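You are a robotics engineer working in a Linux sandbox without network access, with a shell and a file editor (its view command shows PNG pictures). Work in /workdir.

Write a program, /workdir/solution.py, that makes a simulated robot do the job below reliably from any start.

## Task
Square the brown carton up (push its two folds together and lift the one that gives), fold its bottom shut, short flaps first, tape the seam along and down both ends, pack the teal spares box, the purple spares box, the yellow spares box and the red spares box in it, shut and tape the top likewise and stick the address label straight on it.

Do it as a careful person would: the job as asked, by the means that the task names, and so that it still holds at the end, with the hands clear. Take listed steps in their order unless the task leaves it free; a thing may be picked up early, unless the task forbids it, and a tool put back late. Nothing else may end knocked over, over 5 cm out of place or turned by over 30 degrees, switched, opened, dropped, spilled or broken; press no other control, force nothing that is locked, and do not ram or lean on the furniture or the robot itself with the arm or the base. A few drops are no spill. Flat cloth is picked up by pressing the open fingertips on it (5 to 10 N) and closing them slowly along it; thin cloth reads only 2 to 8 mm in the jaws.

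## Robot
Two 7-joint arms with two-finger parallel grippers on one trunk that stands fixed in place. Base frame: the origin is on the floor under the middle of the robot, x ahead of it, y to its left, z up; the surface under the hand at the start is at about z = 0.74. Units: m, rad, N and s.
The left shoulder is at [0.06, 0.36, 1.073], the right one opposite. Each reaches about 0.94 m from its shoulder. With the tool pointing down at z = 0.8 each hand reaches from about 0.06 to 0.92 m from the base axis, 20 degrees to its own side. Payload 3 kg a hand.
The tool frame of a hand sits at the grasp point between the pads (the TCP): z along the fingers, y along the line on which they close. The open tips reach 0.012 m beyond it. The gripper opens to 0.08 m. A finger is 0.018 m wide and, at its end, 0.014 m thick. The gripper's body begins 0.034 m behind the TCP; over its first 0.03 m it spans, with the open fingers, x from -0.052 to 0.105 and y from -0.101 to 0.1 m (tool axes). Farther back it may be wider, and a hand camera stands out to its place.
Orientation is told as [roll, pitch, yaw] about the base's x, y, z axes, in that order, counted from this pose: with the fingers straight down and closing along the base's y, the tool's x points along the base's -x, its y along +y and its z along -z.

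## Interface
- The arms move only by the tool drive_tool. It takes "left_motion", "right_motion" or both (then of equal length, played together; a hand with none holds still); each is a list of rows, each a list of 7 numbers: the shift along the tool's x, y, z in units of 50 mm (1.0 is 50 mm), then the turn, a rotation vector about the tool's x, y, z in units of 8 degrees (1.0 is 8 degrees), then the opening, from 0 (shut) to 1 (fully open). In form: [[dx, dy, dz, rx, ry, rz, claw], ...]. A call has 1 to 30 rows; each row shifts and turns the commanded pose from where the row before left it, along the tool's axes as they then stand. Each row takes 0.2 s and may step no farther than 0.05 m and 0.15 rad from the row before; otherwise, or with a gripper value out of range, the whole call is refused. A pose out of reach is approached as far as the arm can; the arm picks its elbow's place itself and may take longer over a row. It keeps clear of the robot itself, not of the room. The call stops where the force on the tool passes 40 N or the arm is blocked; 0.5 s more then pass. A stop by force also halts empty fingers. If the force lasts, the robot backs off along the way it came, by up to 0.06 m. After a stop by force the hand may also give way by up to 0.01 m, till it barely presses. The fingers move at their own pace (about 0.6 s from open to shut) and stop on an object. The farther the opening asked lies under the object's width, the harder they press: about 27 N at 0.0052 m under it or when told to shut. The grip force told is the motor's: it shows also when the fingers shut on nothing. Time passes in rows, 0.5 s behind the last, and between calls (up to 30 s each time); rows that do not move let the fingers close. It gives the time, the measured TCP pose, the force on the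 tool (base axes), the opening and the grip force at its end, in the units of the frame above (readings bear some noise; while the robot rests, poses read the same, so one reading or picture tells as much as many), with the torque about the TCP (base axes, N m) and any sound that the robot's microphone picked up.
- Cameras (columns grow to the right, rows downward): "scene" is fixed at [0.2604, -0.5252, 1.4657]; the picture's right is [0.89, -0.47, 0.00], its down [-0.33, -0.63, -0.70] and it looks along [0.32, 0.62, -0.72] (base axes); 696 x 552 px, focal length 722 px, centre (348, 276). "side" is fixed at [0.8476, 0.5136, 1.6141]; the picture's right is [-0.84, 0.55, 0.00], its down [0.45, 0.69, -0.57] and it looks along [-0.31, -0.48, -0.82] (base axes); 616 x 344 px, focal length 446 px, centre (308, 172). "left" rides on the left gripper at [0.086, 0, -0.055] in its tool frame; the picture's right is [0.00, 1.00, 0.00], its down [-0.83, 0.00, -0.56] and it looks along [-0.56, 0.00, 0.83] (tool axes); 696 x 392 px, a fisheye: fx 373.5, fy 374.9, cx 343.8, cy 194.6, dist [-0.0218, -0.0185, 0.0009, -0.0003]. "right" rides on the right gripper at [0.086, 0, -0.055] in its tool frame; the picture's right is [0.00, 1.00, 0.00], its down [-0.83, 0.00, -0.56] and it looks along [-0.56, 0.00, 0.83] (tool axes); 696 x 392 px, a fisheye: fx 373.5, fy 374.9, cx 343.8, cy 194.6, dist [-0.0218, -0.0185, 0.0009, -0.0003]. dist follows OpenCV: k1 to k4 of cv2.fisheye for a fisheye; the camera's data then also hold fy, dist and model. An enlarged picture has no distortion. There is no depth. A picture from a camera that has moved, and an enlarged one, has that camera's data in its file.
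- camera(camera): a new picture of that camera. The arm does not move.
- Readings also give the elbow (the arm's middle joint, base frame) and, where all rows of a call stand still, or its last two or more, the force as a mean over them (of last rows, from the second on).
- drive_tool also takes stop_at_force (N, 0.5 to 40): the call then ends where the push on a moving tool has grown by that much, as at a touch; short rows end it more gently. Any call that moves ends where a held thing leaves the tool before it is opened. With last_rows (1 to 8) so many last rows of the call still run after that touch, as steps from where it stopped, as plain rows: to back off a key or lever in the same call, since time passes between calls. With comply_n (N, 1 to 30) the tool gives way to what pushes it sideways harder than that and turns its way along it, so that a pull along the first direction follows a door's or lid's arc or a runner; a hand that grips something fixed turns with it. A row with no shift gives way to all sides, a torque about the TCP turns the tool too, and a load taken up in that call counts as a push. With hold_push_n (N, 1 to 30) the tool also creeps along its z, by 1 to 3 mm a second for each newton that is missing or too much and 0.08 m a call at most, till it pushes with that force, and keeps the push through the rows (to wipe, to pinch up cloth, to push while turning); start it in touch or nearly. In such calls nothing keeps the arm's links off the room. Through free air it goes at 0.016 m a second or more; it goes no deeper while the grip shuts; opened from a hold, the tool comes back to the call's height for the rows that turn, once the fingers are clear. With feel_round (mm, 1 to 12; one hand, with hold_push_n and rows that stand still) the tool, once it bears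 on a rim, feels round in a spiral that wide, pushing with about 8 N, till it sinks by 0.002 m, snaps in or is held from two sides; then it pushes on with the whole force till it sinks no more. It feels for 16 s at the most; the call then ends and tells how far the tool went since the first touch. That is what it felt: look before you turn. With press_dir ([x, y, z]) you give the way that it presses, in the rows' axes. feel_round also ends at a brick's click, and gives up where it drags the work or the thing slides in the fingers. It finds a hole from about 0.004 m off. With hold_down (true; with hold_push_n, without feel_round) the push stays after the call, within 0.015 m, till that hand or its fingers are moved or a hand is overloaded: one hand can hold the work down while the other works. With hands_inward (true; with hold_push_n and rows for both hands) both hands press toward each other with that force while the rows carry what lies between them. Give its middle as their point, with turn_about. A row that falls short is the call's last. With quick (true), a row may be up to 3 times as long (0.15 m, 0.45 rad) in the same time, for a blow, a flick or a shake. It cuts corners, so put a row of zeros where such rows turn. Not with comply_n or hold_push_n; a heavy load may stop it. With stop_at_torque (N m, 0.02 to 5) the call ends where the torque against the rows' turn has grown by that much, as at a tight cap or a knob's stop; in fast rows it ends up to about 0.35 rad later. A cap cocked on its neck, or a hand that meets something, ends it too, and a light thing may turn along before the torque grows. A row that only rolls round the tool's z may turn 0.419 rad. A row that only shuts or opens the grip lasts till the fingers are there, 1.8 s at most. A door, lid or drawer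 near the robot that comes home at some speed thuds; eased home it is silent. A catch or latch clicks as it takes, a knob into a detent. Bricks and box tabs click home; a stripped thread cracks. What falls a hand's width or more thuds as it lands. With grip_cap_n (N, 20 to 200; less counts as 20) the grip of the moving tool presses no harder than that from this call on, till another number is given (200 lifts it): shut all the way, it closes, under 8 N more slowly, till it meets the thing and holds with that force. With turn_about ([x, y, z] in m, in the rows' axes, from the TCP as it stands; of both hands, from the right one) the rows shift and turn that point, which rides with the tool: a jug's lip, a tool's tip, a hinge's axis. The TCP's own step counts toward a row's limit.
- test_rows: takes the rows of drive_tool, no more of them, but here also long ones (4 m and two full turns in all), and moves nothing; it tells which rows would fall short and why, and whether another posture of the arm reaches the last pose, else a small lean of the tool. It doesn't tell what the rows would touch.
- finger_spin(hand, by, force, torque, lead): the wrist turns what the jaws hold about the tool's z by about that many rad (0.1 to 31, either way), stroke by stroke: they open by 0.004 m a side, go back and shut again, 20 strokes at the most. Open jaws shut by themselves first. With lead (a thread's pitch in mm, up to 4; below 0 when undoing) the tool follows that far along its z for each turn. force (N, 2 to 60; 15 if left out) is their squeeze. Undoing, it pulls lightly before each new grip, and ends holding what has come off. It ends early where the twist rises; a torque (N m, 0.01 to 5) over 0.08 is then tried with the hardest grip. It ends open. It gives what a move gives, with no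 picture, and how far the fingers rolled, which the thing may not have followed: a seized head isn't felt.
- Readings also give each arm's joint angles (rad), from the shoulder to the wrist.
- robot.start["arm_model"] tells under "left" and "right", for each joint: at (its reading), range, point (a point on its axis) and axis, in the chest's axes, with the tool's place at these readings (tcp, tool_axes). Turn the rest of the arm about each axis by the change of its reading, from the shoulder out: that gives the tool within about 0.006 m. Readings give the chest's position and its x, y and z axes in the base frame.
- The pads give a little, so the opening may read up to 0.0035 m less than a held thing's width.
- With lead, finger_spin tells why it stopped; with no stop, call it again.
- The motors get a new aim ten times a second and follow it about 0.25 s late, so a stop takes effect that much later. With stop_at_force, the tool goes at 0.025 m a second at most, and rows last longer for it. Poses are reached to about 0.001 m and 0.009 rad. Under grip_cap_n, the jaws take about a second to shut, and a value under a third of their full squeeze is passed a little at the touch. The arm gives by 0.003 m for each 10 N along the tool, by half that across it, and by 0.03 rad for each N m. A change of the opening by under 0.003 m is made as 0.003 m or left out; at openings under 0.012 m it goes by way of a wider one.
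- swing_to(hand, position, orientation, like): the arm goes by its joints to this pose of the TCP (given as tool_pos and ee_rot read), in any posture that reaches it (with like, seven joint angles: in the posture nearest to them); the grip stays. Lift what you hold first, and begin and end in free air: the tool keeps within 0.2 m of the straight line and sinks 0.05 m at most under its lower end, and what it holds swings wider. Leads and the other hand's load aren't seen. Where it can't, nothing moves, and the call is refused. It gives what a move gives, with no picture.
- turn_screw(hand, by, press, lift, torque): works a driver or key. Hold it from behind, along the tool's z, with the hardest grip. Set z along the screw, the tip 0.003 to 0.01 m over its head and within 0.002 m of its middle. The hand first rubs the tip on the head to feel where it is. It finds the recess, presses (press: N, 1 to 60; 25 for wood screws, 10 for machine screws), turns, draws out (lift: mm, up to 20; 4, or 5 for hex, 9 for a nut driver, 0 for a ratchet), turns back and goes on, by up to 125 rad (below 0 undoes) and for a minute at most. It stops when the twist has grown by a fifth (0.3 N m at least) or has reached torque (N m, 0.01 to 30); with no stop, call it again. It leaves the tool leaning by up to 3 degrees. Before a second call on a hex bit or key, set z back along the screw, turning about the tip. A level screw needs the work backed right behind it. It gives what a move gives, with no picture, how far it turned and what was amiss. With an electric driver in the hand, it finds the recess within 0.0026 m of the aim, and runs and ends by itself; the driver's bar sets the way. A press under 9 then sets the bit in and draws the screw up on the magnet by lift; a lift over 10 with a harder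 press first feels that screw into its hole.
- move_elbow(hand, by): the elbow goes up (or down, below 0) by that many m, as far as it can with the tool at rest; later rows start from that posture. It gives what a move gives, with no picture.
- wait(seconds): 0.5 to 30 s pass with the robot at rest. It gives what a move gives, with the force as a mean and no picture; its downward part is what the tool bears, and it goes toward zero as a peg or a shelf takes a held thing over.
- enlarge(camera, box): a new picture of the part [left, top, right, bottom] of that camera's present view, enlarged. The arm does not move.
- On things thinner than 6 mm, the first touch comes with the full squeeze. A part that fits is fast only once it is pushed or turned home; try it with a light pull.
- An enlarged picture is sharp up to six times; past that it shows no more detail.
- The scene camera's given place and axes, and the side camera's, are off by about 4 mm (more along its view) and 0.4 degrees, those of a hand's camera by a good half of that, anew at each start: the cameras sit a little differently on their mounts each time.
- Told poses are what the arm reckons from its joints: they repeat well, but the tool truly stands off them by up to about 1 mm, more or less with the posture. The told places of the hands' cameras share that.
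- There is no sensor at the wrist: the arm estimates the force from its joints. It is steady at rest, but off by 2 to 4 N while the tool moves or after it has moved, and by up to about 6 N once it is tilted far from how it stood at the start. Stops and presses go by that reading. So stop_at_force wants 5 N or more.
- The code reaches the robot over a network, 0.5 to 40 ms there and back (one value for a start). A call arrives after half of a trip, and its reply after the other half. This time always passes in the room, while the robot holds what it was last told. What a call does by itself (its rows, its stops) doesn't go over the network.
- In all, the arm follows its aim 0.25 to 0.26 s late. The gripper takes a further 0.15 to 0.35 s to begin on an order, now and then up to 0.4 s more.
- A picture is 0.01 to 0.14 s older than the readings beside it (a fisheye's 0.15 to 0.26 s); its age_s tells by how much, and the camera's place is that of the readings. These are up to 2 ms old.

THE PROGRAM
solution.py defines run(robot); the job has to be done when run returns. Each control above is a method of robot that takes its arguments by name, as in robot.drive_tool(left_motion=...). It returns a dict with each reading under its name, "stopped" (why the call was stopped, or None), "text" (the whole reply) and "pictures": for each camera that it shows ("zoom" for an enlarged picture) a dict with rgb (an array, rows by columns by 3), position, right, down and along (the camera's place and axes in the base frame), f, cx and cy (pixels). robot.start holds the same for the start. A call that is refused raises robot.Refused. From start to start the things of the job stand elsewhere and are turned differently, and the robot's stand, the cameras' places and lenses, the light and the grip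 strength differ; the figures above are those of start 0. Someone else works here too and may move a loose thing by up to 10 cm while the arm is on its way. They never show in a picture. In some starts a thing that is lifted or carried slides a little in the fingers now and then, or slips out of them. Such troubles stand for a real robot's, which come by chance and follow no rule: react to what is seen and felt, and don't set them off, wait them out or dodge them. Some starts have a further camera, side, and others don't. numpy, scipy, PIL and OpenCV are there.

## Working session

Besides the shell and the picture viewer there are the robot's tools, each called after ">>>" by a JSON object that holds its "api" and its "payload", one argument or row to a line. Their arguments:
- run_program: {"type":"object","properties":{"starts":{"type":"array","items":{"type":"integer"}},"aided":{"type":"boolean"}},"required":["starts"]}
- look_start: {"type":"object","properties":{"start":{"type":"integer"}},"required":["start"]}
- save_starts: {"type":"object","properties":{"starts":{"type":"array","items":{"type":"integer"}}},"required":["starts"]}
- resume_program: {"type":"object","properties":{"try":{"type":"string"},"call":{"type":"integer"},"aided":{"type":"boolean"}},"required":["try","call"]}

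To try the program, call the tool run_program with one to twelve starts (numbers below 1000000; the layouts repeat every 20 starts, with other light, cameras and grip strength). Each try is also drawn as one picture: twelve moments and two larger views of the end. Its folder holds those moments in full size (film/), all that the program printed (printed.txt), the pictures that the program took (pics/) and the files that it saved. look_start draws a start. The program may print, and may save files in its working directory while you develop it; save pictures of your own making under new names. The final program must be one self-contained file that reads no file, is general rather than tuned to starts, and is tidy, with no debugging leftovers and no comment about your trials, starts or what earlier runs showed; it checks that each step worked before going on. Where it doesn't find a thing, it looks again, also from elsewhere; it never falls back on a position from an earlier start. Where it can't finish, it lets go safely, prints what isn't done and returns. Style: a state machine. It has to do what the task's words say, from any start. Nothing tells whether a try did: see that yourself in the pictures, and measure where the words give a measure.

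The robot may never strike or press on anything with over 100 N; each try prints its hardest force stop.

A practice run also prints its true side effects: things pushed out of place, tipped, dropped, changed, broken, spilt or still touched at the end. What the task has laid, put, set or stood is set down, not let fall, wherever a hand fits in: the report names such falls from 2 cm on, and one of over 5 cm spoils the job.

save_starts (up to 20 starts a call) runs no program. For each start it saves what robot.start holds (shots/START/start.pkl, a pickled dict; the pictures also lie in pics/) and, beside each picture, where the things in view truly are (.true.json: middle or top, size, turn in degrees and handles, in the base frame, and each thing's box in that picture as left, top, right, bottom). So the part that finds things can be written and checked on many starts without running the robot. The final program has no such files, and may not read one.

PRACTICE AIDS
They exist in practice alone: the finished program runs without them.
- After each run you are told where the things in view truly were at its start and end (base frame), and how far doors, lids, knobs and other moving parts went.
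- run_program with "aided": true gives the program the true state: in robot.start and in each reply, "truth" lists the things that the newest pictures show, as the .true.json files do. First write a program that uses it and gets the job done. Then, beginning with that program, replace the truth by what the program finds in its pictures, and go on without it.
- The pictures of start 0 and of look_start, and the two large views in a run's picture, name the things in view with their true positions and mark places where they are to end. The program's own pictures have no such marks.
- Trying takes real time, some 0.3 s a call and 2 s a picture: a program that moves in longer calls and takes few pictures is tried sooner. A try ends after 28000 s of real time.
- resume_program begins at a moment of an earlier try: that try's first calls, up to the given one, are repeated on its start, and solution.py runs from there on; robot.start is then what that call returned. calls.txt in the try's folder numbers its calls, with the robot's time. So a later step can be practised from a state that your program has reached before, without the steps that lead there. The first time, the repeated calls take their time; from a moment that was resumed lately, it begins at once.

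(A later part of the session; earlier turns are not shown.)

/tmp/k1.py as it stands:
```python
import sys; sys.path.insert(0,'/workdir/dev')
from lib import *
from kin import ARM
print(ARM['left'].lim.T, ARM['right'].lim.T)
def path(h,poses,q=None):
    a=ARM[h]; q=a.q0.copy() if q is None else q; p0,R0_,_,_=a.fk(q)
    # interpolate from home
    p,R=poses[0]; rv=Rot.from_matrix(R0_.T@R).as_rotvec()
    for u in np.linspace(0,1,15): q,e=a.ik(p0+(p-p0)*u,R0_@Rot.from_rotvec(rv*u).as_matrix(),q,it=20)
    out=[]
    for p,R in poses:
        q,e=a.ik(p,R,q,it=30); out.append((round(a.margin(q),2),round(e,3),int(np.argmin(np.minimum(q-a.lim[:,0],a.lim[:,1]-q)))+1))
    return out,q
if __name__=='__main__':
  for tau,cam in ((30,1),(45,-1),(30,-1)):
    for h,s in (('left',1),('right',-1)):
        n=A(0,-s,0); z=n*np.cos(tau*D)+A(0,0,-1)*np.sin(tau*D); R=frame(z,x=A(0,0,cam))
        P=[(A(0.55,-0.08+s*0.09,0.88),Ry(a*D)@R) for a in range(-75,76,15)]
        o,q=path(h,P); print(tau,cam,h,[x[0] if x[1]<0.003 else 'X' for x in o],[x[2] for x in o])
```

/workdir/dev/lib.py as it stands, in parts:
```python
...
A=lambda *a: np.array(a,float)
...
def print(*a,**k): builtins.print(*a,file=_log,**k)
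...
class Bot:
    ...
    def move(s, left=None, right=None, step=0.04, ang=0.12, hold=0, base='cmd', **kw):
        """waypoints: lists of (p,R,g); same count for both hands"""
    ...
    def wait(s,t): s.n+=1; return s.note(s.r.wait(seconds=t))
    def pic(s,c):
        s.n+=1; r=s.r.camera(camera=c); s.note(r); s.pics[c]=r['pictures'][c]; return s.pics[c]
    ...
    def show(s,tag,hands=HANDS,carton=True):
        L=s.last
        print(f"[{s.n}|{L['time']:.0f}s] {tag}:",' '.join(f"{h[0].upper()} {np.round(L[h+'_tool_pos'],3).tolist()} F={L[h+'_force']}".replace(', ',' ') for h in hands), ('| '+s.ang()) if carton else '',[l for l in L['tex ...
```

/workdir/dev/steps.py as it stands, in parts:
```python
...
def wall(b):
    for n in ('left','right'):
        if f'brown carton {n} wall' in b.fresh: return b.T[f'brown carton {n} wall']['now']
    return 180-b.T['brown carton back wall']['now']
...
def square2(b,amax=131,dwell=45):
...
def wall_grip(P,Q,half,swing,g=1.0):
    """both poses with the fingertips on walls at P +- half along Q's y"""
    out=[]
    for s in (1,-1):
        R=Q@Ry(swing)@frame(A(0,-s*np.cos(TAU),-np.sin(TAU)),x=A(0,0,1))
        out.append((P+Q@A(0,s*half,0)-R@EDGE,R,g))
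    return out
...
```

```bash
cd /workdir; dev/L 43 | cut -c1-260; cat dev/kin.py; cat dev/k1.py; cat /tmp/k3.py; ls start0 start0/pics; ls runs | tail -5
```

```text
== /workdir/runs/043_start19
[3|81s] squeezed: L [0.578 -0.008 0.851] F=[0.6 7.6 3.0] R [0.577 -0.203 0.851] F=[0.0 -9.2 1.3] | rw=90 lw=90 bw=90 lb? rb=0.3 fb=0 bb=0 lt=0 rt=0.8 ft=0 bt=0 C=[0.574, -0.023, 0.853] yaw 100.0 tilt 90 
82.3 lift 90.5 [ 0.575 -0.023  0.929]  front top flap:[92.  0.  0.] front bottom flap:[-91.   0.   0.] back wall:[   1. -164.    2.] [0.7, 7.0, 0.2] [0.19, 0.27, -0.07] [1.2, -8.9, 0.6] [0.07, 0.15, 0.09] 0.08 0.08
85.9 wait 90.4 [ 0.575 -0.023  0.93 ]  front top flap:[91.  1.  0.] front bottom flap:[-92.   0.   0.] back wall:[   0. -163.    1.] [0.4, 6.6, 0.6] [0.22, 0.31, -0.02] [1.3, -8.8, 0.6] [0.09, 0.13, 0.09] 0.08 0.08
89.4 wait 90.4 [ 0.575 -0.023  0.93 ]  front top flap:[91.  1.  0.] front bottom flap:[-92.   0.   0.] back wall:[   0. -163.    1.] [0.3, 6.5, 0.6] [0.24, 0.33, -0.03] [1.3, -8.6, 0.7] [0.07, 0.14, 0.09] 0.08 0.08
92.9 wait 90.4 [ 0.575 -0.023  0.93 ]  front top flap:[91.  1.  0.] front bottom flap:[-92.   0.   0.] back wall:[   0. -163.    1.] [0.3, 6.6, 0.5] [0.22, 0.33, -0.02] [1.3, -8.7, 0.7] [0.09, 0.12, 0.09] 0.08 0.08
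96.5 wait 90.4 [ 0.575 -0.023  0.93 ]  front top flap:[91.  1.  0.] front bottom flap:[-92.   0.   0.] back wall:[   0. -163.    1.] [0.3, 6.5, 0.4] [0.23, 0.29, -0.03] [1.2, -8.7, 0.7] [0.08, 0.12, 0.07] 0.08 0.08
97.2 6 90.2 [ 0.569 -0.022  0.93 ]  front top flap:[ 91.   4. -10.] front bottom flap:[-91.  -3.  10.] back wall:[   6. -163.    1.] [2.4, 6.6, 0.6] [0.25, 0.39, -0.27] [2.0, -7.3, -0.1] [-0.02, 0.15, -0.01] 0.08 0.08
97.9 12 89.7 [ 0.564 -0.02   0.93 ]  front top flap:[ 89.   5. -19.] front bottom flap:[-89.  -6.  19.] back wall:[  10. -164.    0.] [1.3, 6.6, 1.2] [0.31, 0.27, -0.22] [2.8, -8.0, -0.8] [0.03, 0.25, 0.09] 0.08 0.08
98.7 18 90.0 [ 0.559 -0.018  0.93 ]  front top flap:[ 86.   8. -29.] front bottom flap:[-87.  -8.  28.] back wall:[  15. -163.    1.] [1.2, 7.3, 1.7] [0.51, 0.41, -0.15] [2.6, -9.9, -0.4] [0.12, 0.21, 0.17] 0.08 0.08
99.4 21 89.6 [ 0.556 -0.018  0.93 ]  front top flap:[ 85.   9. -33.] front bottom flap:[-85.  -9.  33.] back wall:[  18. -162.    0.] [0.5, 7.5, 2.3] [0.55, 0.39, -0.31] [3.8, -9.2, 0.2] [0.07, 0.24, 0.3] 0.08 0.08
100.1 24 90.0 [ 0.553 -0.017  0.93 ]  front top flap:[ 83.  10. -37.] front bottom flap:[-83. -10.  37.] back wall:[  21. -163.    1.] [0.3, 6.7, 2.7] [0.61, 0.29, -0.28] [3.1, -8.6, 1.3] [0.02, 0.22, 0.2] 0.08 0.08
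100.8 26 77.6 [ 0.552 -0.018  0.93 ]  front top flap:[ 81.  12. -41.] front bottom flap:[-81. -13.  40.] back wall:[   9. -160.  -34.] [1.7, 1.5, 1.4] [0.27, 0.44, -0.14] [2.0, -2.3, 0.0] [0.21, 0.08, 0.07] 0.08 0.08
import numpy as np, pickle
from scipy.spatial.transform import Rotation as Rot
_s=pickle.load(open('/workdir/shots/19/start.pkl','rb'))
def _rot(a,t):
    K=np.array([[0,-a[2],a[1]],[a[2],0,-a[0]],[-a[1],a[0],0]]); return np.eye(3)+np.sin(t)*K+(1-np.cos(t))*K@K
class Arm:
    def __init__(s,h,start=_s):
        m=start['arm_model'][h]; s.q0=np.array(m['at']); s.lim=np.array(m['range']); o=np.array(start['chest position'])
        s.P=np.array(m['point'])+o; s.A=np.array(m['axis']); s.A/=np.linalg.norm(s.A,axis=1,keepdims=True)
        s.t=np.array(m['tcp'])+o; s.R=np.array(m['tool_axes']).T; u,_,v=np.linalg.svd(s.R); s.R=u@v
    def fk(s,q):
        R=np.eye(3); t=np.zeros(3); P=[];Ax=[]
        for i in range(7):
            P.append(R@s.P[i]+t); Ax.append(R@s.A[i])
            Q=_rot(s.A[i],q[i]-s.q0[i]); t=t+R@(s.P[i]-Q@s.P[i]); R=R@Q
        return R@s.t+t,R@s.R,np.array(P),np.array(Ax)
    def ik(s,p,R,q,it=60,centre=0.15):
        q=np.array(q,float); mid=s.lim.mean(1); hw=(s.lim[:,1]-s.lim[:,0])/2
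        for k in range(it):
            t,Q,P,Ax=s.fk(q); e=np.r_[p-t,0.3*Rot.from_matrix(R@Q.T).as_rotvec()]
            J=np.vstack([np.cross(Ax,t-P).T,0.3*Ax.T]); Ji=J.T@np.linalg.inv(J@J.T+1e-4*np.eye(6))
            x=(q-mid)/hw; g=-centre*x**5*(k<it-8)
            dq=Ji@e+(np.eye(7)-Ji@J)@g; n=np.abs(dq).max()
            q=np.clip(q+dq*min(1,0.3/max(n,1e-9)),s.lim[:,0],s.lim[:,1])
            if n<1e-4: break
        return q,np.linalg.norm(e)
    def margin(s,q): return np.minimum(q-s.lim[:,0],s.lim[:,1]-q).min()
    def sols(s,p,R,n=30,seed=0):
        rng=np.random.default_rng(seed); out=[]
        for _ in range(n):
            q,e=s.ik(np.array(p,float),R,rng.uniform(s.lim[:,0],s.lim[:,1])*[.6,.5,.6,1,1,1,1],it=120)
            if e<2e-3 and all(np.abs(q-o).max()>0.8 for o in out): out.append(q)
        return sorted(out,key=lambda q:-s.margin(q))
ARM={h:Arm(h) for h in('left','right')}
import sys; sys.path.insert(0,'/workdir/dev')
from lib import *
from kin import ARM

def path(h,poses,q=None):
    a=ARM[h]; q=a.q0.copy() if q is None else q; p0,R0_,_,_=a.fk(q)
    # interpolate from home
    p,R=poses[0]; rv=Rot.from_matrix(R0_.T@R).as_rotvec()
    for u in np.linspace(0,1,15): q,e=a.ik(p0+(p-p0)*u,R0_@Rot.from_rotvec(rv*u).as_matrix(),q,it=20)
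    out=[]
    for p,R in poses:
        q,e=a.ik(p,R,q,it=30); out.append((round(a.margin(q),2),round(e,3),int(np.argmin(np.minimum(q-a.lim[:,0],a.lim[:,1]-q)))+1))
    return out,q
if __name__=='__main__':
  for tau,cam in ((30,1),(45,-1),(30,-1)):
    for h,s in (('left',1),('right',-1)):
        n=A(0,-s,0); z=n*np.cos(tau*D)+A(0,0,-1)*np.sin(tau*D); R=frame(z,x=A(0,0,cam))
        P=[(A(0.55,-0.08+s*0.09,0.88),Ry(a*D)@R) for a in range(-75,76,15)]
        o,q=path(h,P); print(tau,cam,h,[x[0] if x[1]<0.003 else 'X' for x in o],[x[2] for x in o])
import sys; sys.path.insert(0,'/workdir/dev')
from k1 import *
from steps import *
def stroke(C,Q,top):
    L=lambda x,z,phi: gun_pose(A(C[0],C[1],top)+Q@A(x,0,z),phi,Q)[:2]
    return [L(0.15,0.05,0),L(0.14,-0.055,-5),L(0.126,0,-5),L(0.05,0.012,5),L(0,0.012,20),L(-0.06,0.012,38),L(-0.114,0.012,52),L(-0.127,-0.02,52),L(-0.127,-0.055,52),L(-0.14,-0.055,40),L(-0.14,-0.055,25),L(-0.17,0.03,25)]
for cy in (-0.08,0.0):
 for cx in (0.52,0.55,0.58):
  for yaw in (0,10,20,30,40):
    s=''
    for top in (0.9235,0.848):
        o,q=path('right',stroke((cx,cy),Rz(yaw*D),top))
        k=min(range(len(o)),key=lambda i:o[i][0]-100*o[i][1]); s+=f'  margin {o[k][0]:.2f} err {o[k][1]:.3f} j{o[k][2]} at {k}; far {o[1][0]:.2f} j{o[1][2]}'
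    print(cx,cy,yaw,s)
start0:
pics

start0/pics:
000_left.json
000_left.png
000_right.json
000_right.png
000_scene.json
000_scene.png
000_side.json
000_side.png
039_start19
040_start19
041_start19
042_start19
043_start19
```

View /workdir/start0/pics/000_scene.png

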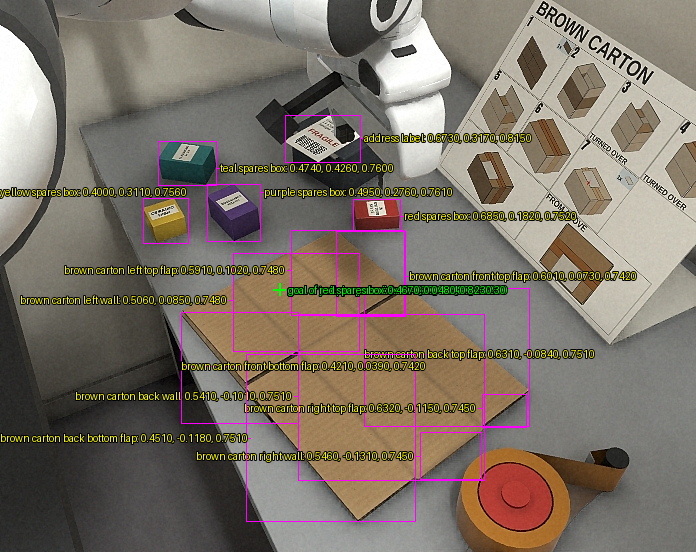

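```bash
cd /workdir; cat > dev/exp.py <<'EOF'
from steps import *
def main(b):
    P,Q=square2(b)
    f=A(*b.T['brown carton']['centre']); P=f+Q@A(0,-0.082,0); P[2]=0.854; s0=-45*D; pre=0.0035; P1=A(0.53,-0.08,0.871)
    y0=np.arctan2(Q[1,0],Q[0,0])
    l,r=wall_grip(P,Q,0.082+0.008,s0); b.move(left=l,right=r,step=0.01,hold=2)
    l,r=wall_grip(P,Q,0.082-pre,s0); b.move(left=l,right=r,step=0.002,hold=2); b.show('squeezed')
    Pa=A(P[0],P[1],0.931); Pb=A(P1[0],P1[1],0.931)
    def st(tag):
        T=b.T; c=A(*T['brown carton']['centre']); o=''
        for n in ('back wall',):
            k='brown carton '+n
            if k in b.fresh: o+=f' {n}:{np.round((A(*T[k]["centre"])-c)*1000)}'
        print(f"{b.last['time']:.1f}",tag,wall(b),c,o,b.last['left_force'],b.last['right_force'])
    l,r=wall_grip(Pa,Q,0.082-pre,s0); b.move(left=l,right=r,step=0.015); st('lift')
    for a in (12,21,26,32,44,60,75,90):
        u=a/90; l,r=wall_grip(Pa+(Pb-Pa)*u,Rz(y0+(27*D-y0)*u),0.082-pre,s0+u*90*D); b.move(left=l,right=r,step=0.015); st(a)
        if abs(wall(b)-90)>10: break
EOF
```

```text
(no output)
```

>>> {"api": "run_program", "payload": {
  "starts": [39,59,79],
  "aided": true
}}

```text
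start 39: the program ran to its end; ended at 84 s after 18 calls; force stops 0; side effects: spares is still touched; spares back is still touched; picture: runs/044_start39/film.png
truly, at the start (base frame, m): brown carton middle [0.573, -0.035, 0.742], turned -90.0 degrees; teal spares box middle [0.604, 0.352, 0.76], turned 169.0 degrees; brown carton inside top [0.528, -0.035, 0.823], turned -90.0 degrees; purple spares box middle [0.569, 0.201, 0.761], turned 141.0 degrees; yellow spares box middle [0.436, 0.169, 0.756], turned 78.0 degrees; red spares box middle [0.763, 0.076, 0.752], turned 166.0 degrees; address label middle [0.73, 0.215, 0.815], turned -90.0 degrees; brown carton back wall middle [0.573, -0.195, 0.751], turned to 178.0 degrees (shut 90.0, open 0.0); brown carton back bottom flap middle [0.482, -0.195, 0.751], turned to 0.0 degrees (shut 90.0, open 0.0); brown carton right wall middle [0.573, -0.225, 0.745], turned to 2.0 degrees (shut 90.0, open 0.0); brown carton right bottom flap middle [0.486, -0.225, 0.745], turned to -0.0 degrees (shut 90.0, open 0.0); brown carton back top flap middle [0.664, -0.195, 0.751], turned to 0.0 degrees (shut 90.0, open 0.0); brown carton right top flap middle [0.66, -0.225, 0.745], turned to -0.0 degrees (shut 90.0, open 0.0); brown carton front bottom flap middle [0.482, -0.035, 0.742], turned to 0.0 degrees (shut 90.0, open 0.0); brown carton left wall middle [0.573, -0.005, 0.748], turned to 2.0 degrees (shut 90.0, open 0.0); brown carton left bottom flap middle [0.486, -0.005, 0.748], turned to 0.0 degrees (shut 90.0, open 0.0)
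truly, at the end (base frame, m): brown carton middle [0.54, -0.021, 0.894], turned -168.0 degrees; teal spares box middle [0.604, 0.352, 0.76], turned 169.0 degrees; brown carton inside top [0.509, -0.106, 0.917], turned -168.0 degrees; purple spares box middle [0.569, 0.201, 0.761], turned 141.0 degrees; yellow spares box middle [0.436, 0.169, 0.756], turned 78.0 degrees; red spares box middle [0.763, 0.076, 0.752], turned 166.0 degrees; address label middle [0.73, 0.215, 0.815], turned -90.0 degrees; brown carton back wall middle [0.573, -0.176, 0.931], turned to 78.0 degrees (shut 90.0, open 0.0); brown carton back top flap middle [0.655, -0.168, 0.891], turned to 0.0 degrees (shut 90.0, open 0.0); brown carton front bottom flap middle [0.458, -0.029, 0.933], turned to 0.1 degrees (shut 90.0, open 0.0); brown carton back bottom flap middle [0.491, -0.184, 0.971], turned to 0.0 degrees (shut 90.0, open 0.0); brown carton front top flap middle [0.622, -0.013, 0.854], turned to 0.6 degrees (shut 90.0, open 0.0); brown carton left wall middle [0.604, -0.088, 1.013], turned to 102.0 degrees (shut 90.0, open 0.0); brown carton right wall middle [0.509, -0.109, 0.812], turned to 102.0 degrees (shut 90.0, open 0.0); brown carton left bottom flap middle [0.526, -0.096, 1.051], turned to 0.0 degrees (shut 90.0, open 0.0); brown carton left top flap middle [0.683, -0.08, 0.974], turned to 0.0 degrees (shut 90.0, open 0.0)
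truly, parts that move: brown carton back wall turns from 90 (shut) to 0 (open) degrees: 178 at the start, 47.4 to 178 on the way, 78 at the end; brown carton back bottom flap turns from 90 (shut) to 0 (open) degrees: 0 at the start, 0 to 0 on the way, 0 at the end; brown carton right wall turns from 90 (shut) to 0 (open) degrees: 2 at the start, 2 to 132.6 on the way, 102 at the end; brown carton right bottom flap turns from 90 (shut) to 0 (open) degrees: -0 at the start, -0 to 0.1 on the way, 0.1 at the end; brown carton back top flap turns from 90 (shut) to 0 (open) degrees: 0 at the start, 0 to 0 on the way, 0 at the end; brown carton right top flap turns from 90 (shut) to 0 (open) degrees: -0 at the start, -0 to -0 on the way, -0 at the end; brown carton front bottom flap turns from 90 (shut) to 0 (open) degrees: 0 at the start, 0 to 0.1 on the way, 0.1 at the end; brown carton left wall turns from 90 (shut) to 0 (open) degrees: 2 at the start, 2 to 132.6 on the way, 102 at the end

start 59: the program ran to its end; ended at 85 s after 19 calls; force stops 0; side effects: spares is still touched; spares back is still touched; spares back top is still touched; picture: runs/044_start59/film.png
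truly, at the start (base frame, m): brown carton middle [0.573, -0.035, 0.742], turned -90.0 degrees; teal spares box middle [0.604, 0.352, 0.76], turned 169.0 degrees; brown carton inside top [0.528, -0.035, 0.823], turned -90.0 degrees; purple spares box middle [0.569, 0.201, 0.761], turned 141.0 degrees; yellow spares box middle [0.436, 0.169, 0.756], turned 78.0 degrees; red spares box middle [0.763, 0.076, 0.752], turned 166.0 degrees; address label middle [0.73, 0.215, 0.815], turned -90.0 degrees; brown carton back top flap middle [0.664, -0.195, 0.751], turned to 0.0 degrees (shut 90.0, open 0.0); brown carton right top flap middle [0.66, -0.225, 0.745], turned to -0.0 degrees (shut 90.0, open 0.0); brown carton back wall middle [0.573, -0.195, 0.751], turned to 178.0 degrees (shut 90.0, open 0.0); brown carton right wall middle [0.573, -0.225, 0.745], turned to 2.0 degrees (shut 90.0, open 0.0); brown carton front top flap middle [0.664, -0.035, 0.742], turned to 0.0 degrees (shut 90.0, open 0.0); brown carton back bottom flap middle [0.482, -0.195, 0.751], turned to 0.0 degrees (shut 90.0, open 0.0); brown carton left top flap middle [0.66, -0.005, 0.748], turned to 0.0 degrees (shut 90.0, open 0.0); brown carton right bottom flap middle [0.486, -0.225, 0.745], turned to -0.0 degrees (shut 90.0, open 0.0); label feeder middle [0.756, 0.215, 0.777], turned -90.0 degrees
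truly, at the end (base frame, m): brown carton middle [0.548, -0.023, 0.906], turned -132.0 degrees; teal spares box middle [0.604, 0.352, 0.76], turned 169.0 degrees; brown carton inside top [0.516, -0.108, 0.922], turned -132.0 degrees; purple spares box middle [0.569, 0.201, 0.761], turned 141.0 degrees; yellow spares box middle [0.436, 0.169, 0.756], turned 78.0 degrees; red spares box middle [0.763, 0.076, 0.752], turned 166.0 degrees; address label middle [0.73, 0.215, 0.815], turned -90.0 degrees; brown carton back wall middle [0.562, -0.181, 0.868], turned to 110.9 degrees (shut 90.0, open 0.0); brown carton front bottom flap middle [0.459, -0.033, 0.919], turned to 0.0 degrees (shut 90.0, open 0.0); brown carton front top flap middle [0.638, -0.012, 0.893], turned to 0.0 degrees (shut 90.0, open 0.0); brown carton back top flap middle [0.652, -0.17, 0.855], turned to 0.3 degrees (shut 90.0, open 0.0); brown carton left wall middle [0.569, -0.087, 0.997], turned to 69.1 degrees (shut 90.0, open 0.0); brown carton back bottom flap middle [0.472, -0.192, 0.881], turned to 0.0 degrees (shut 90.0, open 0.0); brown carton left bottom flap middle [0.483, -0.098, 1.009], turned to 0.0 degrees (shut 90.0, open 0.0); brown carton left top flap middle [0.655, -0.077, 0.985], turned to 0.0 degrees (shut 90.0, open 0.0); brown carton right bottom flap middle [0.456, -0.127, 0.789], turned to 0.1 degrees (shut 90.0, open 0.0)
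truly, parts that move: brown carton back top flap turns from 90 (shut) to 0 (open) degrees: 0 at the start, 0 to 0.3 on the way, 0.3 at the end; brown carton right top flap turns from 90 (shut) to 0 (open) degrees: -0 at the start, -0 to -0 on the way, -0 at the end; brown carton back wall turns from 90 (shut) to 0 (open) degrees: 178 at the start, 47.6 to 178 on the way, 110.9 at the end; brown carton right wall turns from 90 (shut) to 0 (open) degrees: 2 at the start, 2 to 132.4 on the way, 93.1 at the end; brown carton front top flap turns from 90 (shut) to 0 (open) degrees: 0 at the start, 0 to 0 on the way, 0 at the end; brown carton back bottom flap turns from 90 (shut) to 0 (open) degrees: 0 at the start, 0 to 0 on the way, 0 at the end; brown carton left top flap turns from 90 (shut) to 0 (open) degrees: 0 at the start, 0 to 0 on the way, 0 at the end; brown carton right bottom flap turns from 90 (shut) to 0 (open) degrees: -0 at the start, -0 to 0.1 on the way, 0.1 at the end

start 79: the program ran to its end; ended at 85 s after 19 calls; force stops 0; side effects: spares is still touched; spares back is still touched; spares front top is still touched; picture: runs/044_start79/film.png
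truly, at the start (base frame, m): brown carton middle [0.573, -0.035, 0.742], turned -90.0 degrees; teal spares box middle [0.604, 0.352, 0.76], turned 169.0 degrees; brown carton inside top [0.528, -0.035, 0.823], turned -90.0 degrees; purple spares box middle [0.569, 0.201, 0.761], turned 141.0 degrees; yellow spares box middle [0.436, 0.169, 0.756], turned 78.0 degrees; red spares box middle [0.763, 0.076, 0.752], turned 166.0 degrees; address label middle [0.73, 0.215, 0.815], turned -90.0 degrees; brown carton back wall middle [0.573, -0.195, 0.751], turned to 178.0 degrees (shut 90.0, open 0.0); brown carton back bottom flap middle [0.482, -0.195, 0.751], turned to 0.0 degrees (shut 90.0, open 0.0); brown carton right wall middle [0.573, -0.225, 0.745], turned to 2.0 degrees (shut 90.0, open 0.0); brown carton right bottom flap middle [0.486, -0.225, 0.745], turned to -0.0 degrees (shut 90.0, open 0.0); brown carton back top flap middle [0.664, -0.195, 0.751], turned to 0.0 degrees (shut 90.0, open 0.0); brown carton right top flap middle [0.661, -0.225, 0.745], turned to -0.0 degrees (shut 90.0, open 0.0); brown carton front bottom flap middle [0.482, -0.035, 0.742], turned to 0.0 degrees (shut 90.0, open 0.0); brown carton left wall middle [0.573, -0.005, 0.748], turned to 2.0 degrees (shut 90.0, open 0.0); brown carton left bottom flap middle [0.486, -0.005, 0.748], turned to 0.0 degrees (shut 90.0, open 0.0)
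truly, at the end (base frame, m): brown carton middle [0.546, -0.02, 0.927], turned -161.0 degrees; teal spares box middle [0.604, 0.352, 0.76], turned 169.0 degrees; brown carton inside top [0.518, -0.103, 0.959], turned -161.0 degrees; purple spares box middle [0.569, 0.201, 0.761], turned 141.0 degrees; yellow spares box middle [0.436, 0.169, 0.756], turned 78.0 degrees; red spares box middle [0.763, 0.076, 0.752], turned 166.0 degrees; address label middle [0.73, 0.215, 0.815], turned -90.0 degrees; brown carton back wall middle [0.54, -0.181, 0.897], turned to 110.3 degrees (shut 90.0, open 0.0); brown carton back top flap middle [0.619, -0.175, 0.852], turned to 0.3 degrees (shut 90.0, open 0.0); brown carton front bottom flap middle [0.467, -0.026, 0.973], turned to 0.0 degrees (shut 90.0, open 0.0); brown carton front top flap middle [0.625, -0.014, 0.882], turned to 0.0 degrees (shut 90.0, open 0.0); brown carton back bottom flap middle [0.461, -0.186, 0.943], turned to 0.0 degrees (shut 90.0, open 0.0); brown carton left wall middle [0.597, -0.082, 1.009], turned to 69.7 degrees (shut 90.0, open 0.0); brown carton left bottom flap middle [0.521, -0.088, 1.052], turned to 0.0 degrees (shut 90.0, open 0.0); brown carton left top flap middle [0.672, -0.077, 0.965], turned to 0.0 degrees (shut 90.0, open 0.0); brown carton right wall middle [0.489, -0.119, 0.816], turned to 69.7 degrees (shut 90.0, open 0.0)
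truly, parts that move: brown carton back wall turns from 90 (shut) to 0 (open) degrees: 178 at the start, 47.7 to 178 on the way, 110.3 at the end; brown carton back bottom flap turns from 90 (shut) to 0 (open) degrees: 0 at the start, 0 to 0 on the way, 0 at the end; brown carton right wall turns from 90 (shut) to 0 (open) degrees: 2 at the start, 2 to 132.3 on the way, 69.7 at the end; brown carton right bottom flap turns from 90 (shut) to 0 (open) degrees: -0 at the start, -0 to 0.1 on the way, 0.1 at the end; brown carton back top flap turns from 90 (shut) to 0 (open) degrees: 0 at the start, 0 to 0.3 on the way, 0.3 at the end; brown carton right top flap turns from 90 (shut) to 0 (open) degrees: -0 at the start, -0 to -0 on the way, -0 at the end; brown carton front bottom flap turns from 90 (shut) to 0 (open) degrees: 0 at the start, 0 to 0 on the way, 0 at the end; brown carton left wall turns from 90 (shut) to 0 (open) degrees: 2 at the start, 2 to 132.3 on the way, 69.7 at the end
```

```bash
cd /workdir; for d in $(ls -d runs/* | tail -3); do echo $d; grep -A12 squeezed $d/log.txt | cut -c1-150; done
```

```text
runs/044_start39
[14|80s] squeezed: L [0.58 -0.006 0.851] F=[1.7 7.2 3.7] R [0.579 -0.202 0.85] F=[1.8 -9.0 0.9] | rw? lw=89.2 bw=90.8 lb=0 rb? fb=0.1 bb=0 lt=0 rt? ft
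81.8 lift 89.4 [ 0.577 -0.022  0.929]  back wall:[  -2. -164.    1.] [1.0, 6.9, 0.0] [0.6, -9.9, 0.9]
82.7 12 89.8 [ 0.565 -0.019  0.929]  back wall:[   9. -164.    2.] [2.9, 7.3, 1.0] [0.8, -8.4, -1.8]
83.8 21 89.7 [ 0.557 -0.017  0.929]  back wall:[  17. -163.    2.] [2.4, 6.2, 1.2] [3.7, -8.3, -1.1]
84.5 26 101.3 [ 0.541 -0.021  0.893]  back wall:[  32. -156.   38.] [2.9, 2.5, 1.2] [3.3, -4.1, 0.3]
runs/044_start59
[14|80s] squeezed: L [0.58 -0.006 0.851] F=[4.4 7.5 -0.4] R [0.579 -0.202 0.85] F=[0.8 -8.1 -1.4] | rw? lw=89.4 bw=90.6 lb=0 rb? fb=0 bb=0 lt=0 rt? ft
81.7 lift 89.8 [ 0.576 -0.023  0.929]  back wall:[  -2. -164.    1.] [2.9, 6.8, -3.3] [1.7, -9.4, -1.3]
82.6 12 89.4 [ 0.565 -0.02   0.93 ]  back wall:[   9. -163.    1.] [1.6, 7.5, -2.3] [0.5, -9.7, -2.0]
83.5 21 89.7 [ 0.556 -0.017  0.929]  back wall:[  17. -163.    1.] [1.6, 6.2, -3.0] [2.5, -8.8, -1.2]
84.2 26 89.6 [ 0.551 -0.016  0.929]  back wall:[  21. -162.    1.] [1.4, 6.4, -3.2] [0.8, -8.1, -0.9]
85.0 32 69.1 [ 0.548 -0.022  0.907]  back wall:[  13. -159.  -37.] [2.4, -0.9, -3.8] [0.1, -2.2, -3.5]
runs/044_start79
[14|80s] squeezed: L [0.577 -0.007 0.851] F=[1.0 7.4 -1.9] R [0.576 -0.203 0.85] F=[-4.0 -8.4 3.2] | rw? lw=89.2 bw=90.8 lb=0 rb=0.1 fb=0 bb=0 lt=0 rt
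81.6 lift 90.1 [ 0.574 -0.023  0.929]  back wall:[  -1. -164.    1.] [-0.3, 5.2, -3.7] [-3.0, -8.0, 0.2]
82.5 12 89.7 [ 0.563 -0.02   0.929]  back wall:[   9. -164.    1.] [1.9, 7.9, -4.9] [-1.2, -8.1, 0.9]
83.4 21 90.2 [ 0.554 -0.018  0.929]  back wall:[  18. -163.    2.] [-0.3, 10.0, -3.3] [-1.0, -8.3, 0.7]
84.1 26 90.0 [ 0.55  -0.016  0.929]  back wall:[  21. -163.    2.] [-1.3, 9.8, -4.6] [-1.7, -8.3, -0.1]
84.8 32 69.7 [ 0.546 -0.02   0.927]  back wall:[  -6. -161.  -30.] [0.2, 1.6, -4.1] [-1.7, -1.9, 1.5]
```

>>> {"api": "run_program", "payload": {
  "starts": [0,3],
  "aided": true
}}

```text
start 0: the program ran to its end; ended at 88 s after 19 calls; force stops 0; side effects: spares is still touched; spares back is still touched; spares back bottom is still touched; spares front bottom is still touched; picture: runs/045_start0/film.png
truly, at the start (base frame, m): brown carton middle [0.511, 0.056, 0.742], turned -79.0 degrees; teal spares box middle [0.474, 0.426, 0.76], turned 50.0 degrees; brown carton inside top [0.467, 0.048, 0.823], turned -79.0 degrees; purple spares box middle [0.495, 0.276, 0.761], turned -171.0 degrees; yellow spares box middle [0.4, 0.311, 0.756], turned 1.0 degrees; red spares box middle [0.685, 0.182, 0.752], turned 68.0 degrees; address label middle [0.673, 0.317, 0.815], turned -72.0 degrees; brown carton back wall middle [0.541, -0.101, 0.751], turned to 178.0 degrees (shut 90.0, open 0.0); brown carton back top flap middle [0.631, -0.084, 0.751], turned to 0.0 degrees (shut 90.0, open 0.0); brown carton left wall middle [0.506, 0.085, 0.748], turned to 2.0 degrees (shut 90.0, open 0.0); brown carton front top flap middle [0.601, 0.073, 0.742], turned to 0.0 degrees (shut 90.0, open 0.0); brown carton left top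 flap middle [0.591, 0.102, 0.748], turned to 0.0 degrees (shut 90.0, open 0.0); brown carton right wall middle [0.546, -0.131, 0.745], turned to 2.0 degrees (shut 90.0, open 0.0); brown carton right top flap middle [0.632, -0.115, 0.745], turned to -0.0 degrees (shut 90.0, open 0.0); brown carton back bottom flap middle [0.451, -0.118, 0.751], turned to 0.0 degrees (shut 90.0, open 0.0); brown carton front bottom flap middle [0.421, 0.039, 0.742], turned to 0.0 degrees (shut 90.0, open 0.0)
truly, at the end (base frame, m): brown carton middle [0.513, 0.032, 0.891], turned -98.0 degrees; teal spares box middle [0.474, 0.426, 0.76], turned 50.0 degrees; brown carton inside top [0.489, -0.055, 0.911], turned -98.0 degrees; purple spares box middle [0.495, 0.276, 0.761], turned -171.0 degrees; yellow spares box middle [0.4, 0.311, 0.756], turned 1.0 degrees; red spares box middle [0.685, 0.182, 0.752], turned 68.0 degrees; address label middle [0.673, 0.317, 0.815], turned -72.0 degrees; brown carton back wall middle [0.546, -0.124, 0.859], turned to 113.9 degrees (shut 90.0, open 0.0); brown carton front bottom flap middle [0.424, 0.012, 0.899], turned to 0.0 degrees (shut 90.0, open 0.0); brown carton left wall middle [0.533, -0.022, 0.984], turned to 66.1 degrees (shut 90.0, open 0.0); brown carton front top flap middle [0.602, 0.053, 0.884], turned to 0.0 degrees (shut 90.0, open 0.0); brown carton back top flap middle [0.635, -0.103, 0.851], turned to 0.9 degrees (shut 90.0, open 0.0); brown carton back bottom flap middle [0.457, -0.144, 0.866], turned to 0.0 degrees (shut 90.0, open 0.0); brown carton left bottom flap middle [0.448, -0.042, 0.991], turned to 0.0 degrees (shut 90.0, open 0.0); brown carton left top flap middle [0.618, -0.003, 0.977], turned to 0.0 degrees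 (shut 90.0, open 0.0); red tape gun middle [0.543, -0.322, 0.769], turned 22.0 degrees
truly, parts that move: brown carton back wall turns from 90 (shut) to 0 (open) degrees: 178 at the start, 47.6 to 178 on the way, 113.9 at the end; brown carton back top flap turns from 90 (shut) to 0 (open) degrees: 0 at the start, 0 to 0.9 on the way, 0.9 at the end; brown carton left wall turns from 90 (shut) to 0 (open) degrees: 2 at the start, 2 to 132.4 on the way, 66.1 at the end; brown carton front top flap turns from 90 (shut) to 0 (open) degrees: 0 at the start, 0 to 0 on the way, 0 at the end; brown carton left top flap turns from 90 (shut) to 0 (open) degrees: 0 at the start, 0 to 0 on the way, 0 at the end; brown carton right wall turns from 90 (shut) to 0 (open) degrees: 2 at the start, 2 to 132.4 on the way, 93.2 at the end; brown carton right top flap turns from 90 (shut) to 0 (open) degrees: -0 at the start, -0 to -0 on the way, -0 at the end; brown carton back bottom flap turns from 90 (shut) to 0 (open) degrees: 0 at the start, 0 to 0 on the way, 0 at the end

start 3: the program ran to its end; ended at 85 s after 19 calls; force stops 0; side effects: spares is still touched; spares back is still touched; spares back top is still touched; spares front top is still touched; picture: runs/045_start3/film.png
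truly, at the start (base frame, m): brown carton middle [0.573, -0.035, 0.742], turned -90.0 degrees; teal spares box middle [0.443, 0.155, 0.76], turned 22.0 degrees; brown carton inside top [0.528, -0.035, 0.823], turned -90.0 degrees; purple spares box middle [0.586, 0.351, 0.761], turned 36.0 degrees; yellow spares box middle [0.432, 0.286, 0.756], turned 140.0 degrees; red spares box middle [0.776, 0.099, 0.752], turned 77.0 degrees; address label middle [0.73, 0.215, 0.815], turned -90.0 degrees; brown carton back bottom flap middle [0.482, -0.195, 0.751], turned to 0.0 degrees (shut 90.0, open 0.0); brown carton back wall middle [0.573, -0.195, 0.751], turned to 178.0 degrees (shut 90.0, open 0.0); brown carton right bottom flap middle [0.486, -0.225, 0.745], turned to -0.0 degrees (shut 90.0, open 0.0); brown carton right wall middle [0.573, -0.225, 0.745], turned to 2.0 degrees (shut 90.0, open 0.0); brown carton front bottom flap middle [0.482, -0.035, 0.742], turned to 0.0 degrees (shut 90.0, open 0.0); brown carton left bottom flap middle [0.486, -0.005, 0.748], turned to 0.0 degrees (shut 90.0, open 0.0); brown carton back top flap middle [0.664, -0.195, 0.751], turned to 0.0 degrees (shut 90.0, open 0.0); brown carton left wall middle [0.573, -0.005, 0.748], turned to 2.0 degrees (shut 90.0, open 0.0); brown carton right top flap middle [0.661, -0.225, 0.745], turned to -0.0 degrees (shut 90.0, open 0.0)
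truly, at the end (base frame, m): brown carton middle [0.508, -0.016, 0.852], turned 100.0 degrees; teal spares box middle [0.443, 0.155, 0.76], turned 22.0 degrees; brown carton inside top [0.48, -0.104, 0.839], turned 100.0 degrees; purple spares box middle [0.586, 0.351, 0.761], turned 36.0 degrees; yellow spares box middle [0.432, 0.286, 0.756], turned 140.0 degrees; red spares box middle [0.776, 0.099, 0.752], turned 77.0 degrees; address label middle [0.73, 0.215, 0.815], turned -90.0 degrees; brown carton back wall middle [0.54, -0.173, 0.884], turned to 68.9 degrees (shut 90.0, open 0.0); brown carton back top flap middle [0.629, -0.155, 0.885], turned to 0.1 degrees (shut 90.0, open 0.0); brown carton front top flap middle [0.597, 0.002, 0.852], turned to 0.9 degrees (shut 90.0, open 0.0); brown carton left wall middle [0.527, -0.112, 0.979], turned to 111.1 degrees (shut 90.0, open 0.0); brown carton left top flap middle [0.612, -0.094, 0.979], turned to 0.0 degrees (shut 90.0, open 0.0); brown carton back bottom flap middle [0.45, -0.191, 0.884], turned to 0.0 degrees (shut 90.0, open 0.0); brown carton front bottom flap middle [0.418, -0.034, 0.852], turned to 0.0 degrees (shut 90.0, open 0.0); brown carton left bottom flap middle [0.441, -0.129, 0.978], turned to 0.1 degrees (shut 90.0, open 0.0); red tape gun middle [0.604, -0.441, 0.769], turned 10.0 degrees
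truly, parts that move: brown carton back bottom flap turns from 90 (shut) to 0 (open) degrees: 0 at the start, 0 to 0 on the way, 0 at the end; brown carton back wall turns from 90 (shut) to 0 (open) degrees: 178 at the start, 47.2 to 178 on the way, 68.9 at the end; brown carton right bottom flap turns from 90 (shut) to 0 (open) degrees: -0 at the start, -0 to 0.2 on the way, 0.2 at the end; brown carton right wall turns from 90 (shut) to 0 (open) degrees: 2 at the start, 2 to 132.8 on the way, 111.1 at the end; brown carton front bottom flap turns from 90 (shut) to 0 (open) degrees: 0 at the start, 0 to 0 on the way, 0 at the end; brown carton left bottom flap turns from 90 (shut) to 0 (open) degrees: 0 at the start, 0 to 0.1 on the way, 0.1 at the end; brown carton back top flap turns from 90 (shut) to 0 (open) degrees: 0 at the start, 0 to 0.1 on the way, 0.1 at the end; brown carton left wall turns from 90 (shut) to 0 (open) degrees: 2 at the start, 2 to 132.8 on the way, 111.1 at the end
```

```bash
cd /workdir; for d in $(ls -d runs/* | tail -2); do echo $d; cat $d/log.txt | cut -c1-150; done
```

```text
runs/045_start0
  off left 0.012 0.02 []
  off right 0.013 0.01 []
arc 20 [-0.5  9.   1.1] [ 1.5 -8.  -0.2] ang 19.8 [0.511, 0.057, 0.746] 2 -79.0
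arc 131 [0.4 2.9 1.6] [ 0.2 -1.  -2.7] ang 132.4 [0.501, 0.112, 0.84] 65 -79.0
down [-0.1  3.7  5. ] [ 1.7 -0.4 -3. ] ang 93.2 [0.506, 0.086, 0.851] 80 -79.0
off [0.6 3.2 4.4] [ 1.2 -0.1 -2.5] ang 91.5 [0.51, 0.064, 0.853] 92 101.0
unhooked [1.  1.3 0.9] [ 1.3 -0.3 -2.3] ang 88.1 [0.509, 0.07, 0.853] 88 -79.0
ready [1.6 2.2 1.5] [ 3.2 -1.4 -4.7] ang 88.8 [0.51, 0.069, 0.853] 89 -79.0
[12|79s] sq: L [0.509 0.086 0.862] F=[1.6 2.2 1.5] R [0.551 -0.131 0.861] F=[3.2 -1.4 -4.7] | rw? lw=88.8 bw=91.2 lb=0 rb? fb=0 bb=0 lt=0 rt? ft=0 bt=
[14|83s] squeezed: L [0.511 0.086 0.85] F=[-0.6 10.7 2.5] R [0.548 -0.107 0.85] F=[4.5 -10.8 -3.9] | rw? lw=89.6 bw=90.4 lb=0 rb? fb=0 bb=0 lt=0 rt? f
84.6 lift 89.8 [0.511 0.07  0.929]  back wall:[  31. -161.    1.] [-0.9, 11.7, 0.2] [5.9, -11.2, -5.8]
85.7 12 89.7 [0.509 0.06  0.93 ]  back wall:[  36. -159.    1.] [-2.1, 10.7, 1.6] [3.5, -9.5, -4.7]
86.6 21 89.8 [0.507 0.052 0.93 ]  back wall:[  41. -158.    1.] [-1.5, 10.2, -0.7] [3.8, -9.5, -4.2]
87.3 26 89.5 [0.506 0.048 0.931]  back wall:[  43. -158.    0.] [-0.7, 10.4, -1.3] [3.9, -9.9, -4.2]
88.0 32 65.9 [0.513 0.033 0.893]  back wall:[  31. -158.  -32.] [-0.2, 3.6, 0.0] [1.2, -1.8, -4.3]
runs/045_start3
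  off left 0.014 0.01 []
  off right 0.013 0.01 []
arc 20 [-0.6  9.6 -2.5] [ -0.9 -10.2  -0.6] ang 19.8 [0.573, -0.036, 0.746] 2 -90.0
arc 131 [ 0.8  2.9 -0.4] [-1.7 -4.1 -2.3] ang 132.8 [0.573, 0.02, 0.84] 65 -90.0
down [0.2 2.3 1.2] [-2.1 -4.2 -1.9] ang 93.7 [0.573, -0.007, 0.851] 80 -90.0
off [1.9 1.3 2.5] [-1.4 -2.9 -2.8] ang 91.8 [0.573, -0.03, 0.853] 92 90.0
unhooked [-0.1 -0.2 -1.1] [-1.2 -3.8 -1.9] ang 88.0 [0.573, -0.023, 0.853] 88 -90.0
ready [-0.7  2.2 -0.1] [-2.7 -5.  -3.5] ang 89.4 [0.574, -0.025, 0.853] 89 -90.0
[12|76s] sq: L [0.577 -0.007 0.862] F=[-0.7 2.2 -0.1] R [0.577 -0.227 0.861] F=[-2.7 -5.0 -3.5] | rw=89.4 lw=89.4 bw=90.6 lb=0 rb? fb=0 bb=0 lt=0 rt? 
[14|80s] squeezed: L [0.579 -0.008 0.851] F=[-1.5 12.4 1.7] R [0.578 -0.206 0.85] F=[-2.5 -14.8 -2.2] | rw=90 lw=90 bw=90 lb? rb=0.2 fb=0 bb=0 lt=0 rt
81.4 lift 90.6 [ 0.575 -0.025  0.929]  back wall:[   0. -164.    0.] [-1.2, 12.9, 0.6] [-1.9, -14.1, -5.2]
82.3 12 90.2 [ 0.564 -0.022  0.93 ]  back wall:[  10. -164.    0.] [-0.4, 11.5, -0.4] [-1.5, -13.6, -4.4]
83.2 21 90.4 [ 0.556 -0.02   0.929]  back wall:[  18. -163.    1.] [-1.7, 11.1, 1.0] [-1.4, -12.8, -3.3]
83.9 26 90.5 [ 0.551 -0.019  0.929]  back wall:[  22. -162.    1.] [-0.9, 12.3, 0.2] [-1.8, -13.4, -4.0]
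84.7 32 111.1 [ 0.508 -0.016  0.852]  back wall:[  32. -157.   32.] [-0.7, 5.1, 0.9] [-1.7, -8.0, -2.9]
```

View /workdir/runs/045_start3/film.png

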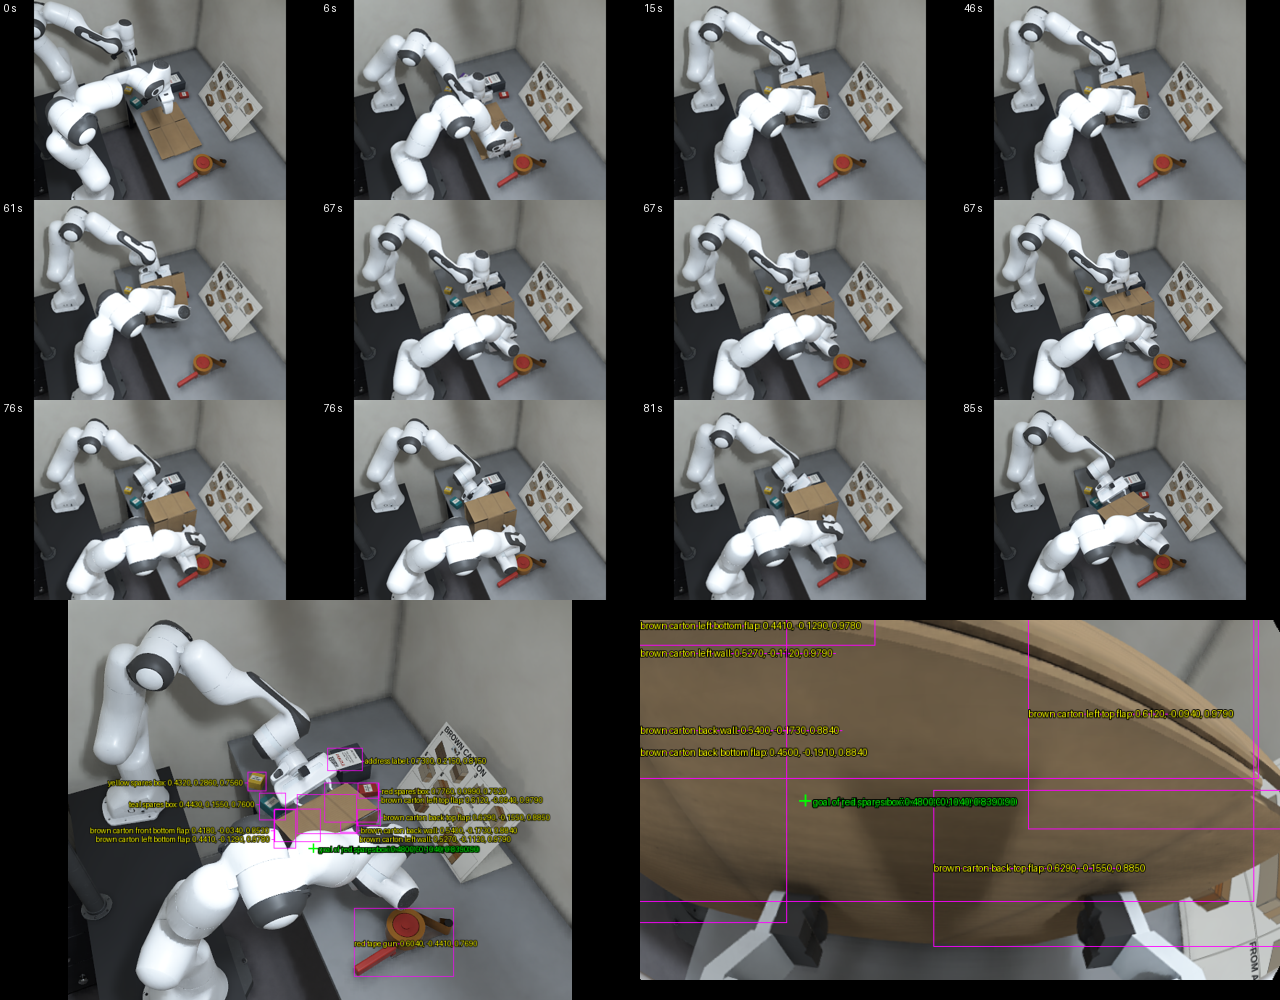

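```bash
cd /workdir; cat runs/029_start19/log.txt | cut -c1-200 | head -8; cat > dev/exp.py <<'EOF'
from steps import *
import steps
def main(b):
    b.strict=True
    def where():
        for c in ('scene','side'):
            if all('brown carton '+n in b.fresh for n in('back wall','front bottom flap')): break
            b.pic(c)
        f=A(*b.T['brown carton']['centre']); k=A(*b.T['brown carton back wall']['centre']); u=f-A(*b.T['brown carton front bottom flap']['centre'])
        return (f+k)/2,np.arctan2(u[1],u[0]),u
    for tau,dyaw,s0,pre,trav in ((10,27,-45,0.0035,1),(18,0,-45,0.0035,1),(18,0,-45,0.0035,0),(18,0,-20,0.0035,1),(18,27,-45,0.002,1),(10,0,-45,0.0035,1)):
        steps.TAU=tau*D; b.wait(1); P,y0,u=where(); Q=Rz(y0); s0*=D
        print('VARIANT',tau,dyaw,s0/D,pre,trav,P,y0/D,u,wall(b))
        if abs(u[2])>0.01 or abs(wall(b)-90)>6: break
        l,r=wall_grip(P,Q,0.082+0.04,s0); b.move(left=l,right=r)
        l,r=wall_grip(P,Q,0.082+0.005,s0); b.move(left=l,right=r,step=0.01,hold=1)
        l,r=wall_grip(P,Q,0.082-pre,s0); b.move(left=l,right=r,step=0.002,hold=2)
        Pa=A(P[0],P[1],0.925); Pb=Pa+A(-0.045,0.025,0)*trav
        l,r=wall_grip(Pa,Q,0.082-pre,s0); b.move(left=l,right=r,step=0.015)
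        g=lambda a,h=0.082-pre: wall_grip(Pa+(Pb-Pa)*a/90,Rz(y0+dyaw*D*a/90),h,s0+a*D)
        ok=True
        for a in (12,20,24,27,30,33,38,45,55):
            l,r=g(a); b.move(left=l,right=r,step=0.015); print(' ',a,wall(b),b.last['left_force'],b.last['right_force'])
            if abs(wall(b)-90)>6: ok=False; break
        L=[g(x) for x in np.linspace(a,0,6)]+[wall_grip(P+A(0,0,0.002),Q,0.082-pre,s0)] if ok else [g(a,0.10)]
        L+=[wall_grip(P,Q,0.082+0.05,s0)]
        b.move(left=[p[0] for p in L],right=[p[1] for p in L],step=0.015)
EOF
```

```text
24 up [ 1.   5.7 -0.1] [ 1.5 -7.3 -0.7] [ 0.5763 -0.0133  0.8771] [ 0.5759 -0.2095  0.8769] [0.574, -0.029, 0.867] 90.5
20 up [ 0.7  5.8 -0.5] [ 1.7 -8.9  0.1] [ 0.577  -0.0131  0.8761] [ 0.5762 -0.2086  0.8766] [0.575, -0.029, 0.867] 90.0
17 up [1.6 5.9 1.4] [ 2.5 -7.4  0.3] [ 0.5782 -0.0136  0.8754] [ 0.5768 -0.2089  0.876 ] [0.574, -0.029, 0.867] 89.6
[16|102s] near: L p=[0.578, -0.012, 0.86] F=[0.8, -2.5, 3.4] w=0.08 R p=[0.578, -0.211, 0.86] F=[2.1, 0.7, 1.1] w=0.08 | rw=88.9 lw=88.9 bw=91.1 lb=0 rb? fb=0 bb=0 lt=0 rt=0.8 ft=0 bt=0 C=[0.572, -0.0
[17|104s] squeezed: L p=[0.579, -0.015, 0.86] F=[0.1, 7.0, 4.4] w=0.08 R p=[0.578, -0.208, 0.86] F=[1.3, -8.3, 1.8] w=0.08 | rw=89.8 lw=89.8 bw=90.2 lb=0 rb? fb=0 bb=0 lt=0 rt=0.8 ft=0 bt=0 C=[0.573, 
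[19|109s] turned: L p=[0.526, 0.016, 0.871] F=[0.7, 7.2, 3.0] w=0.08 R p=[0.525, -0.178, 0.872] F=[1.9, -8.4, 0.0] w=0.08 | rw=89.1 lw=89.1 bw=90.9 lb=0 rb? fb=0 bb=0 lt=0 rt? ft=0 bt=0 C=[0.52, 0.001
[21|111s] down: L p=[0.526, 0.016, 0.867] F=[0.6, 7.7, 6.5] w=0.08 R p=[0.525, -0.177, 0.867] F=[1.0, -9.3, 3.2] w=0.08 | rw=89.4 lw=89.4 bw=90.6 lb=0 rb? fb=0 bb=0 lt=0 rt? ft=-0.1 bt=0 C=[0.52, 0.00
[22|113s] off: L p=[0.524, 0.045, 0.866] F=[-0.2, -3.5, 2.6] w=0.08 R p=[0.524, -0.206, 0.866] F=[2.5, 1.5, 1.2] w=0.08 | rw=89.4 lw=89.4 bw=90.6 lb=0 rb? fb=0 bb=0 lt=0 rt? ft=-0 bt=0 C=[0.519, 0.002
```

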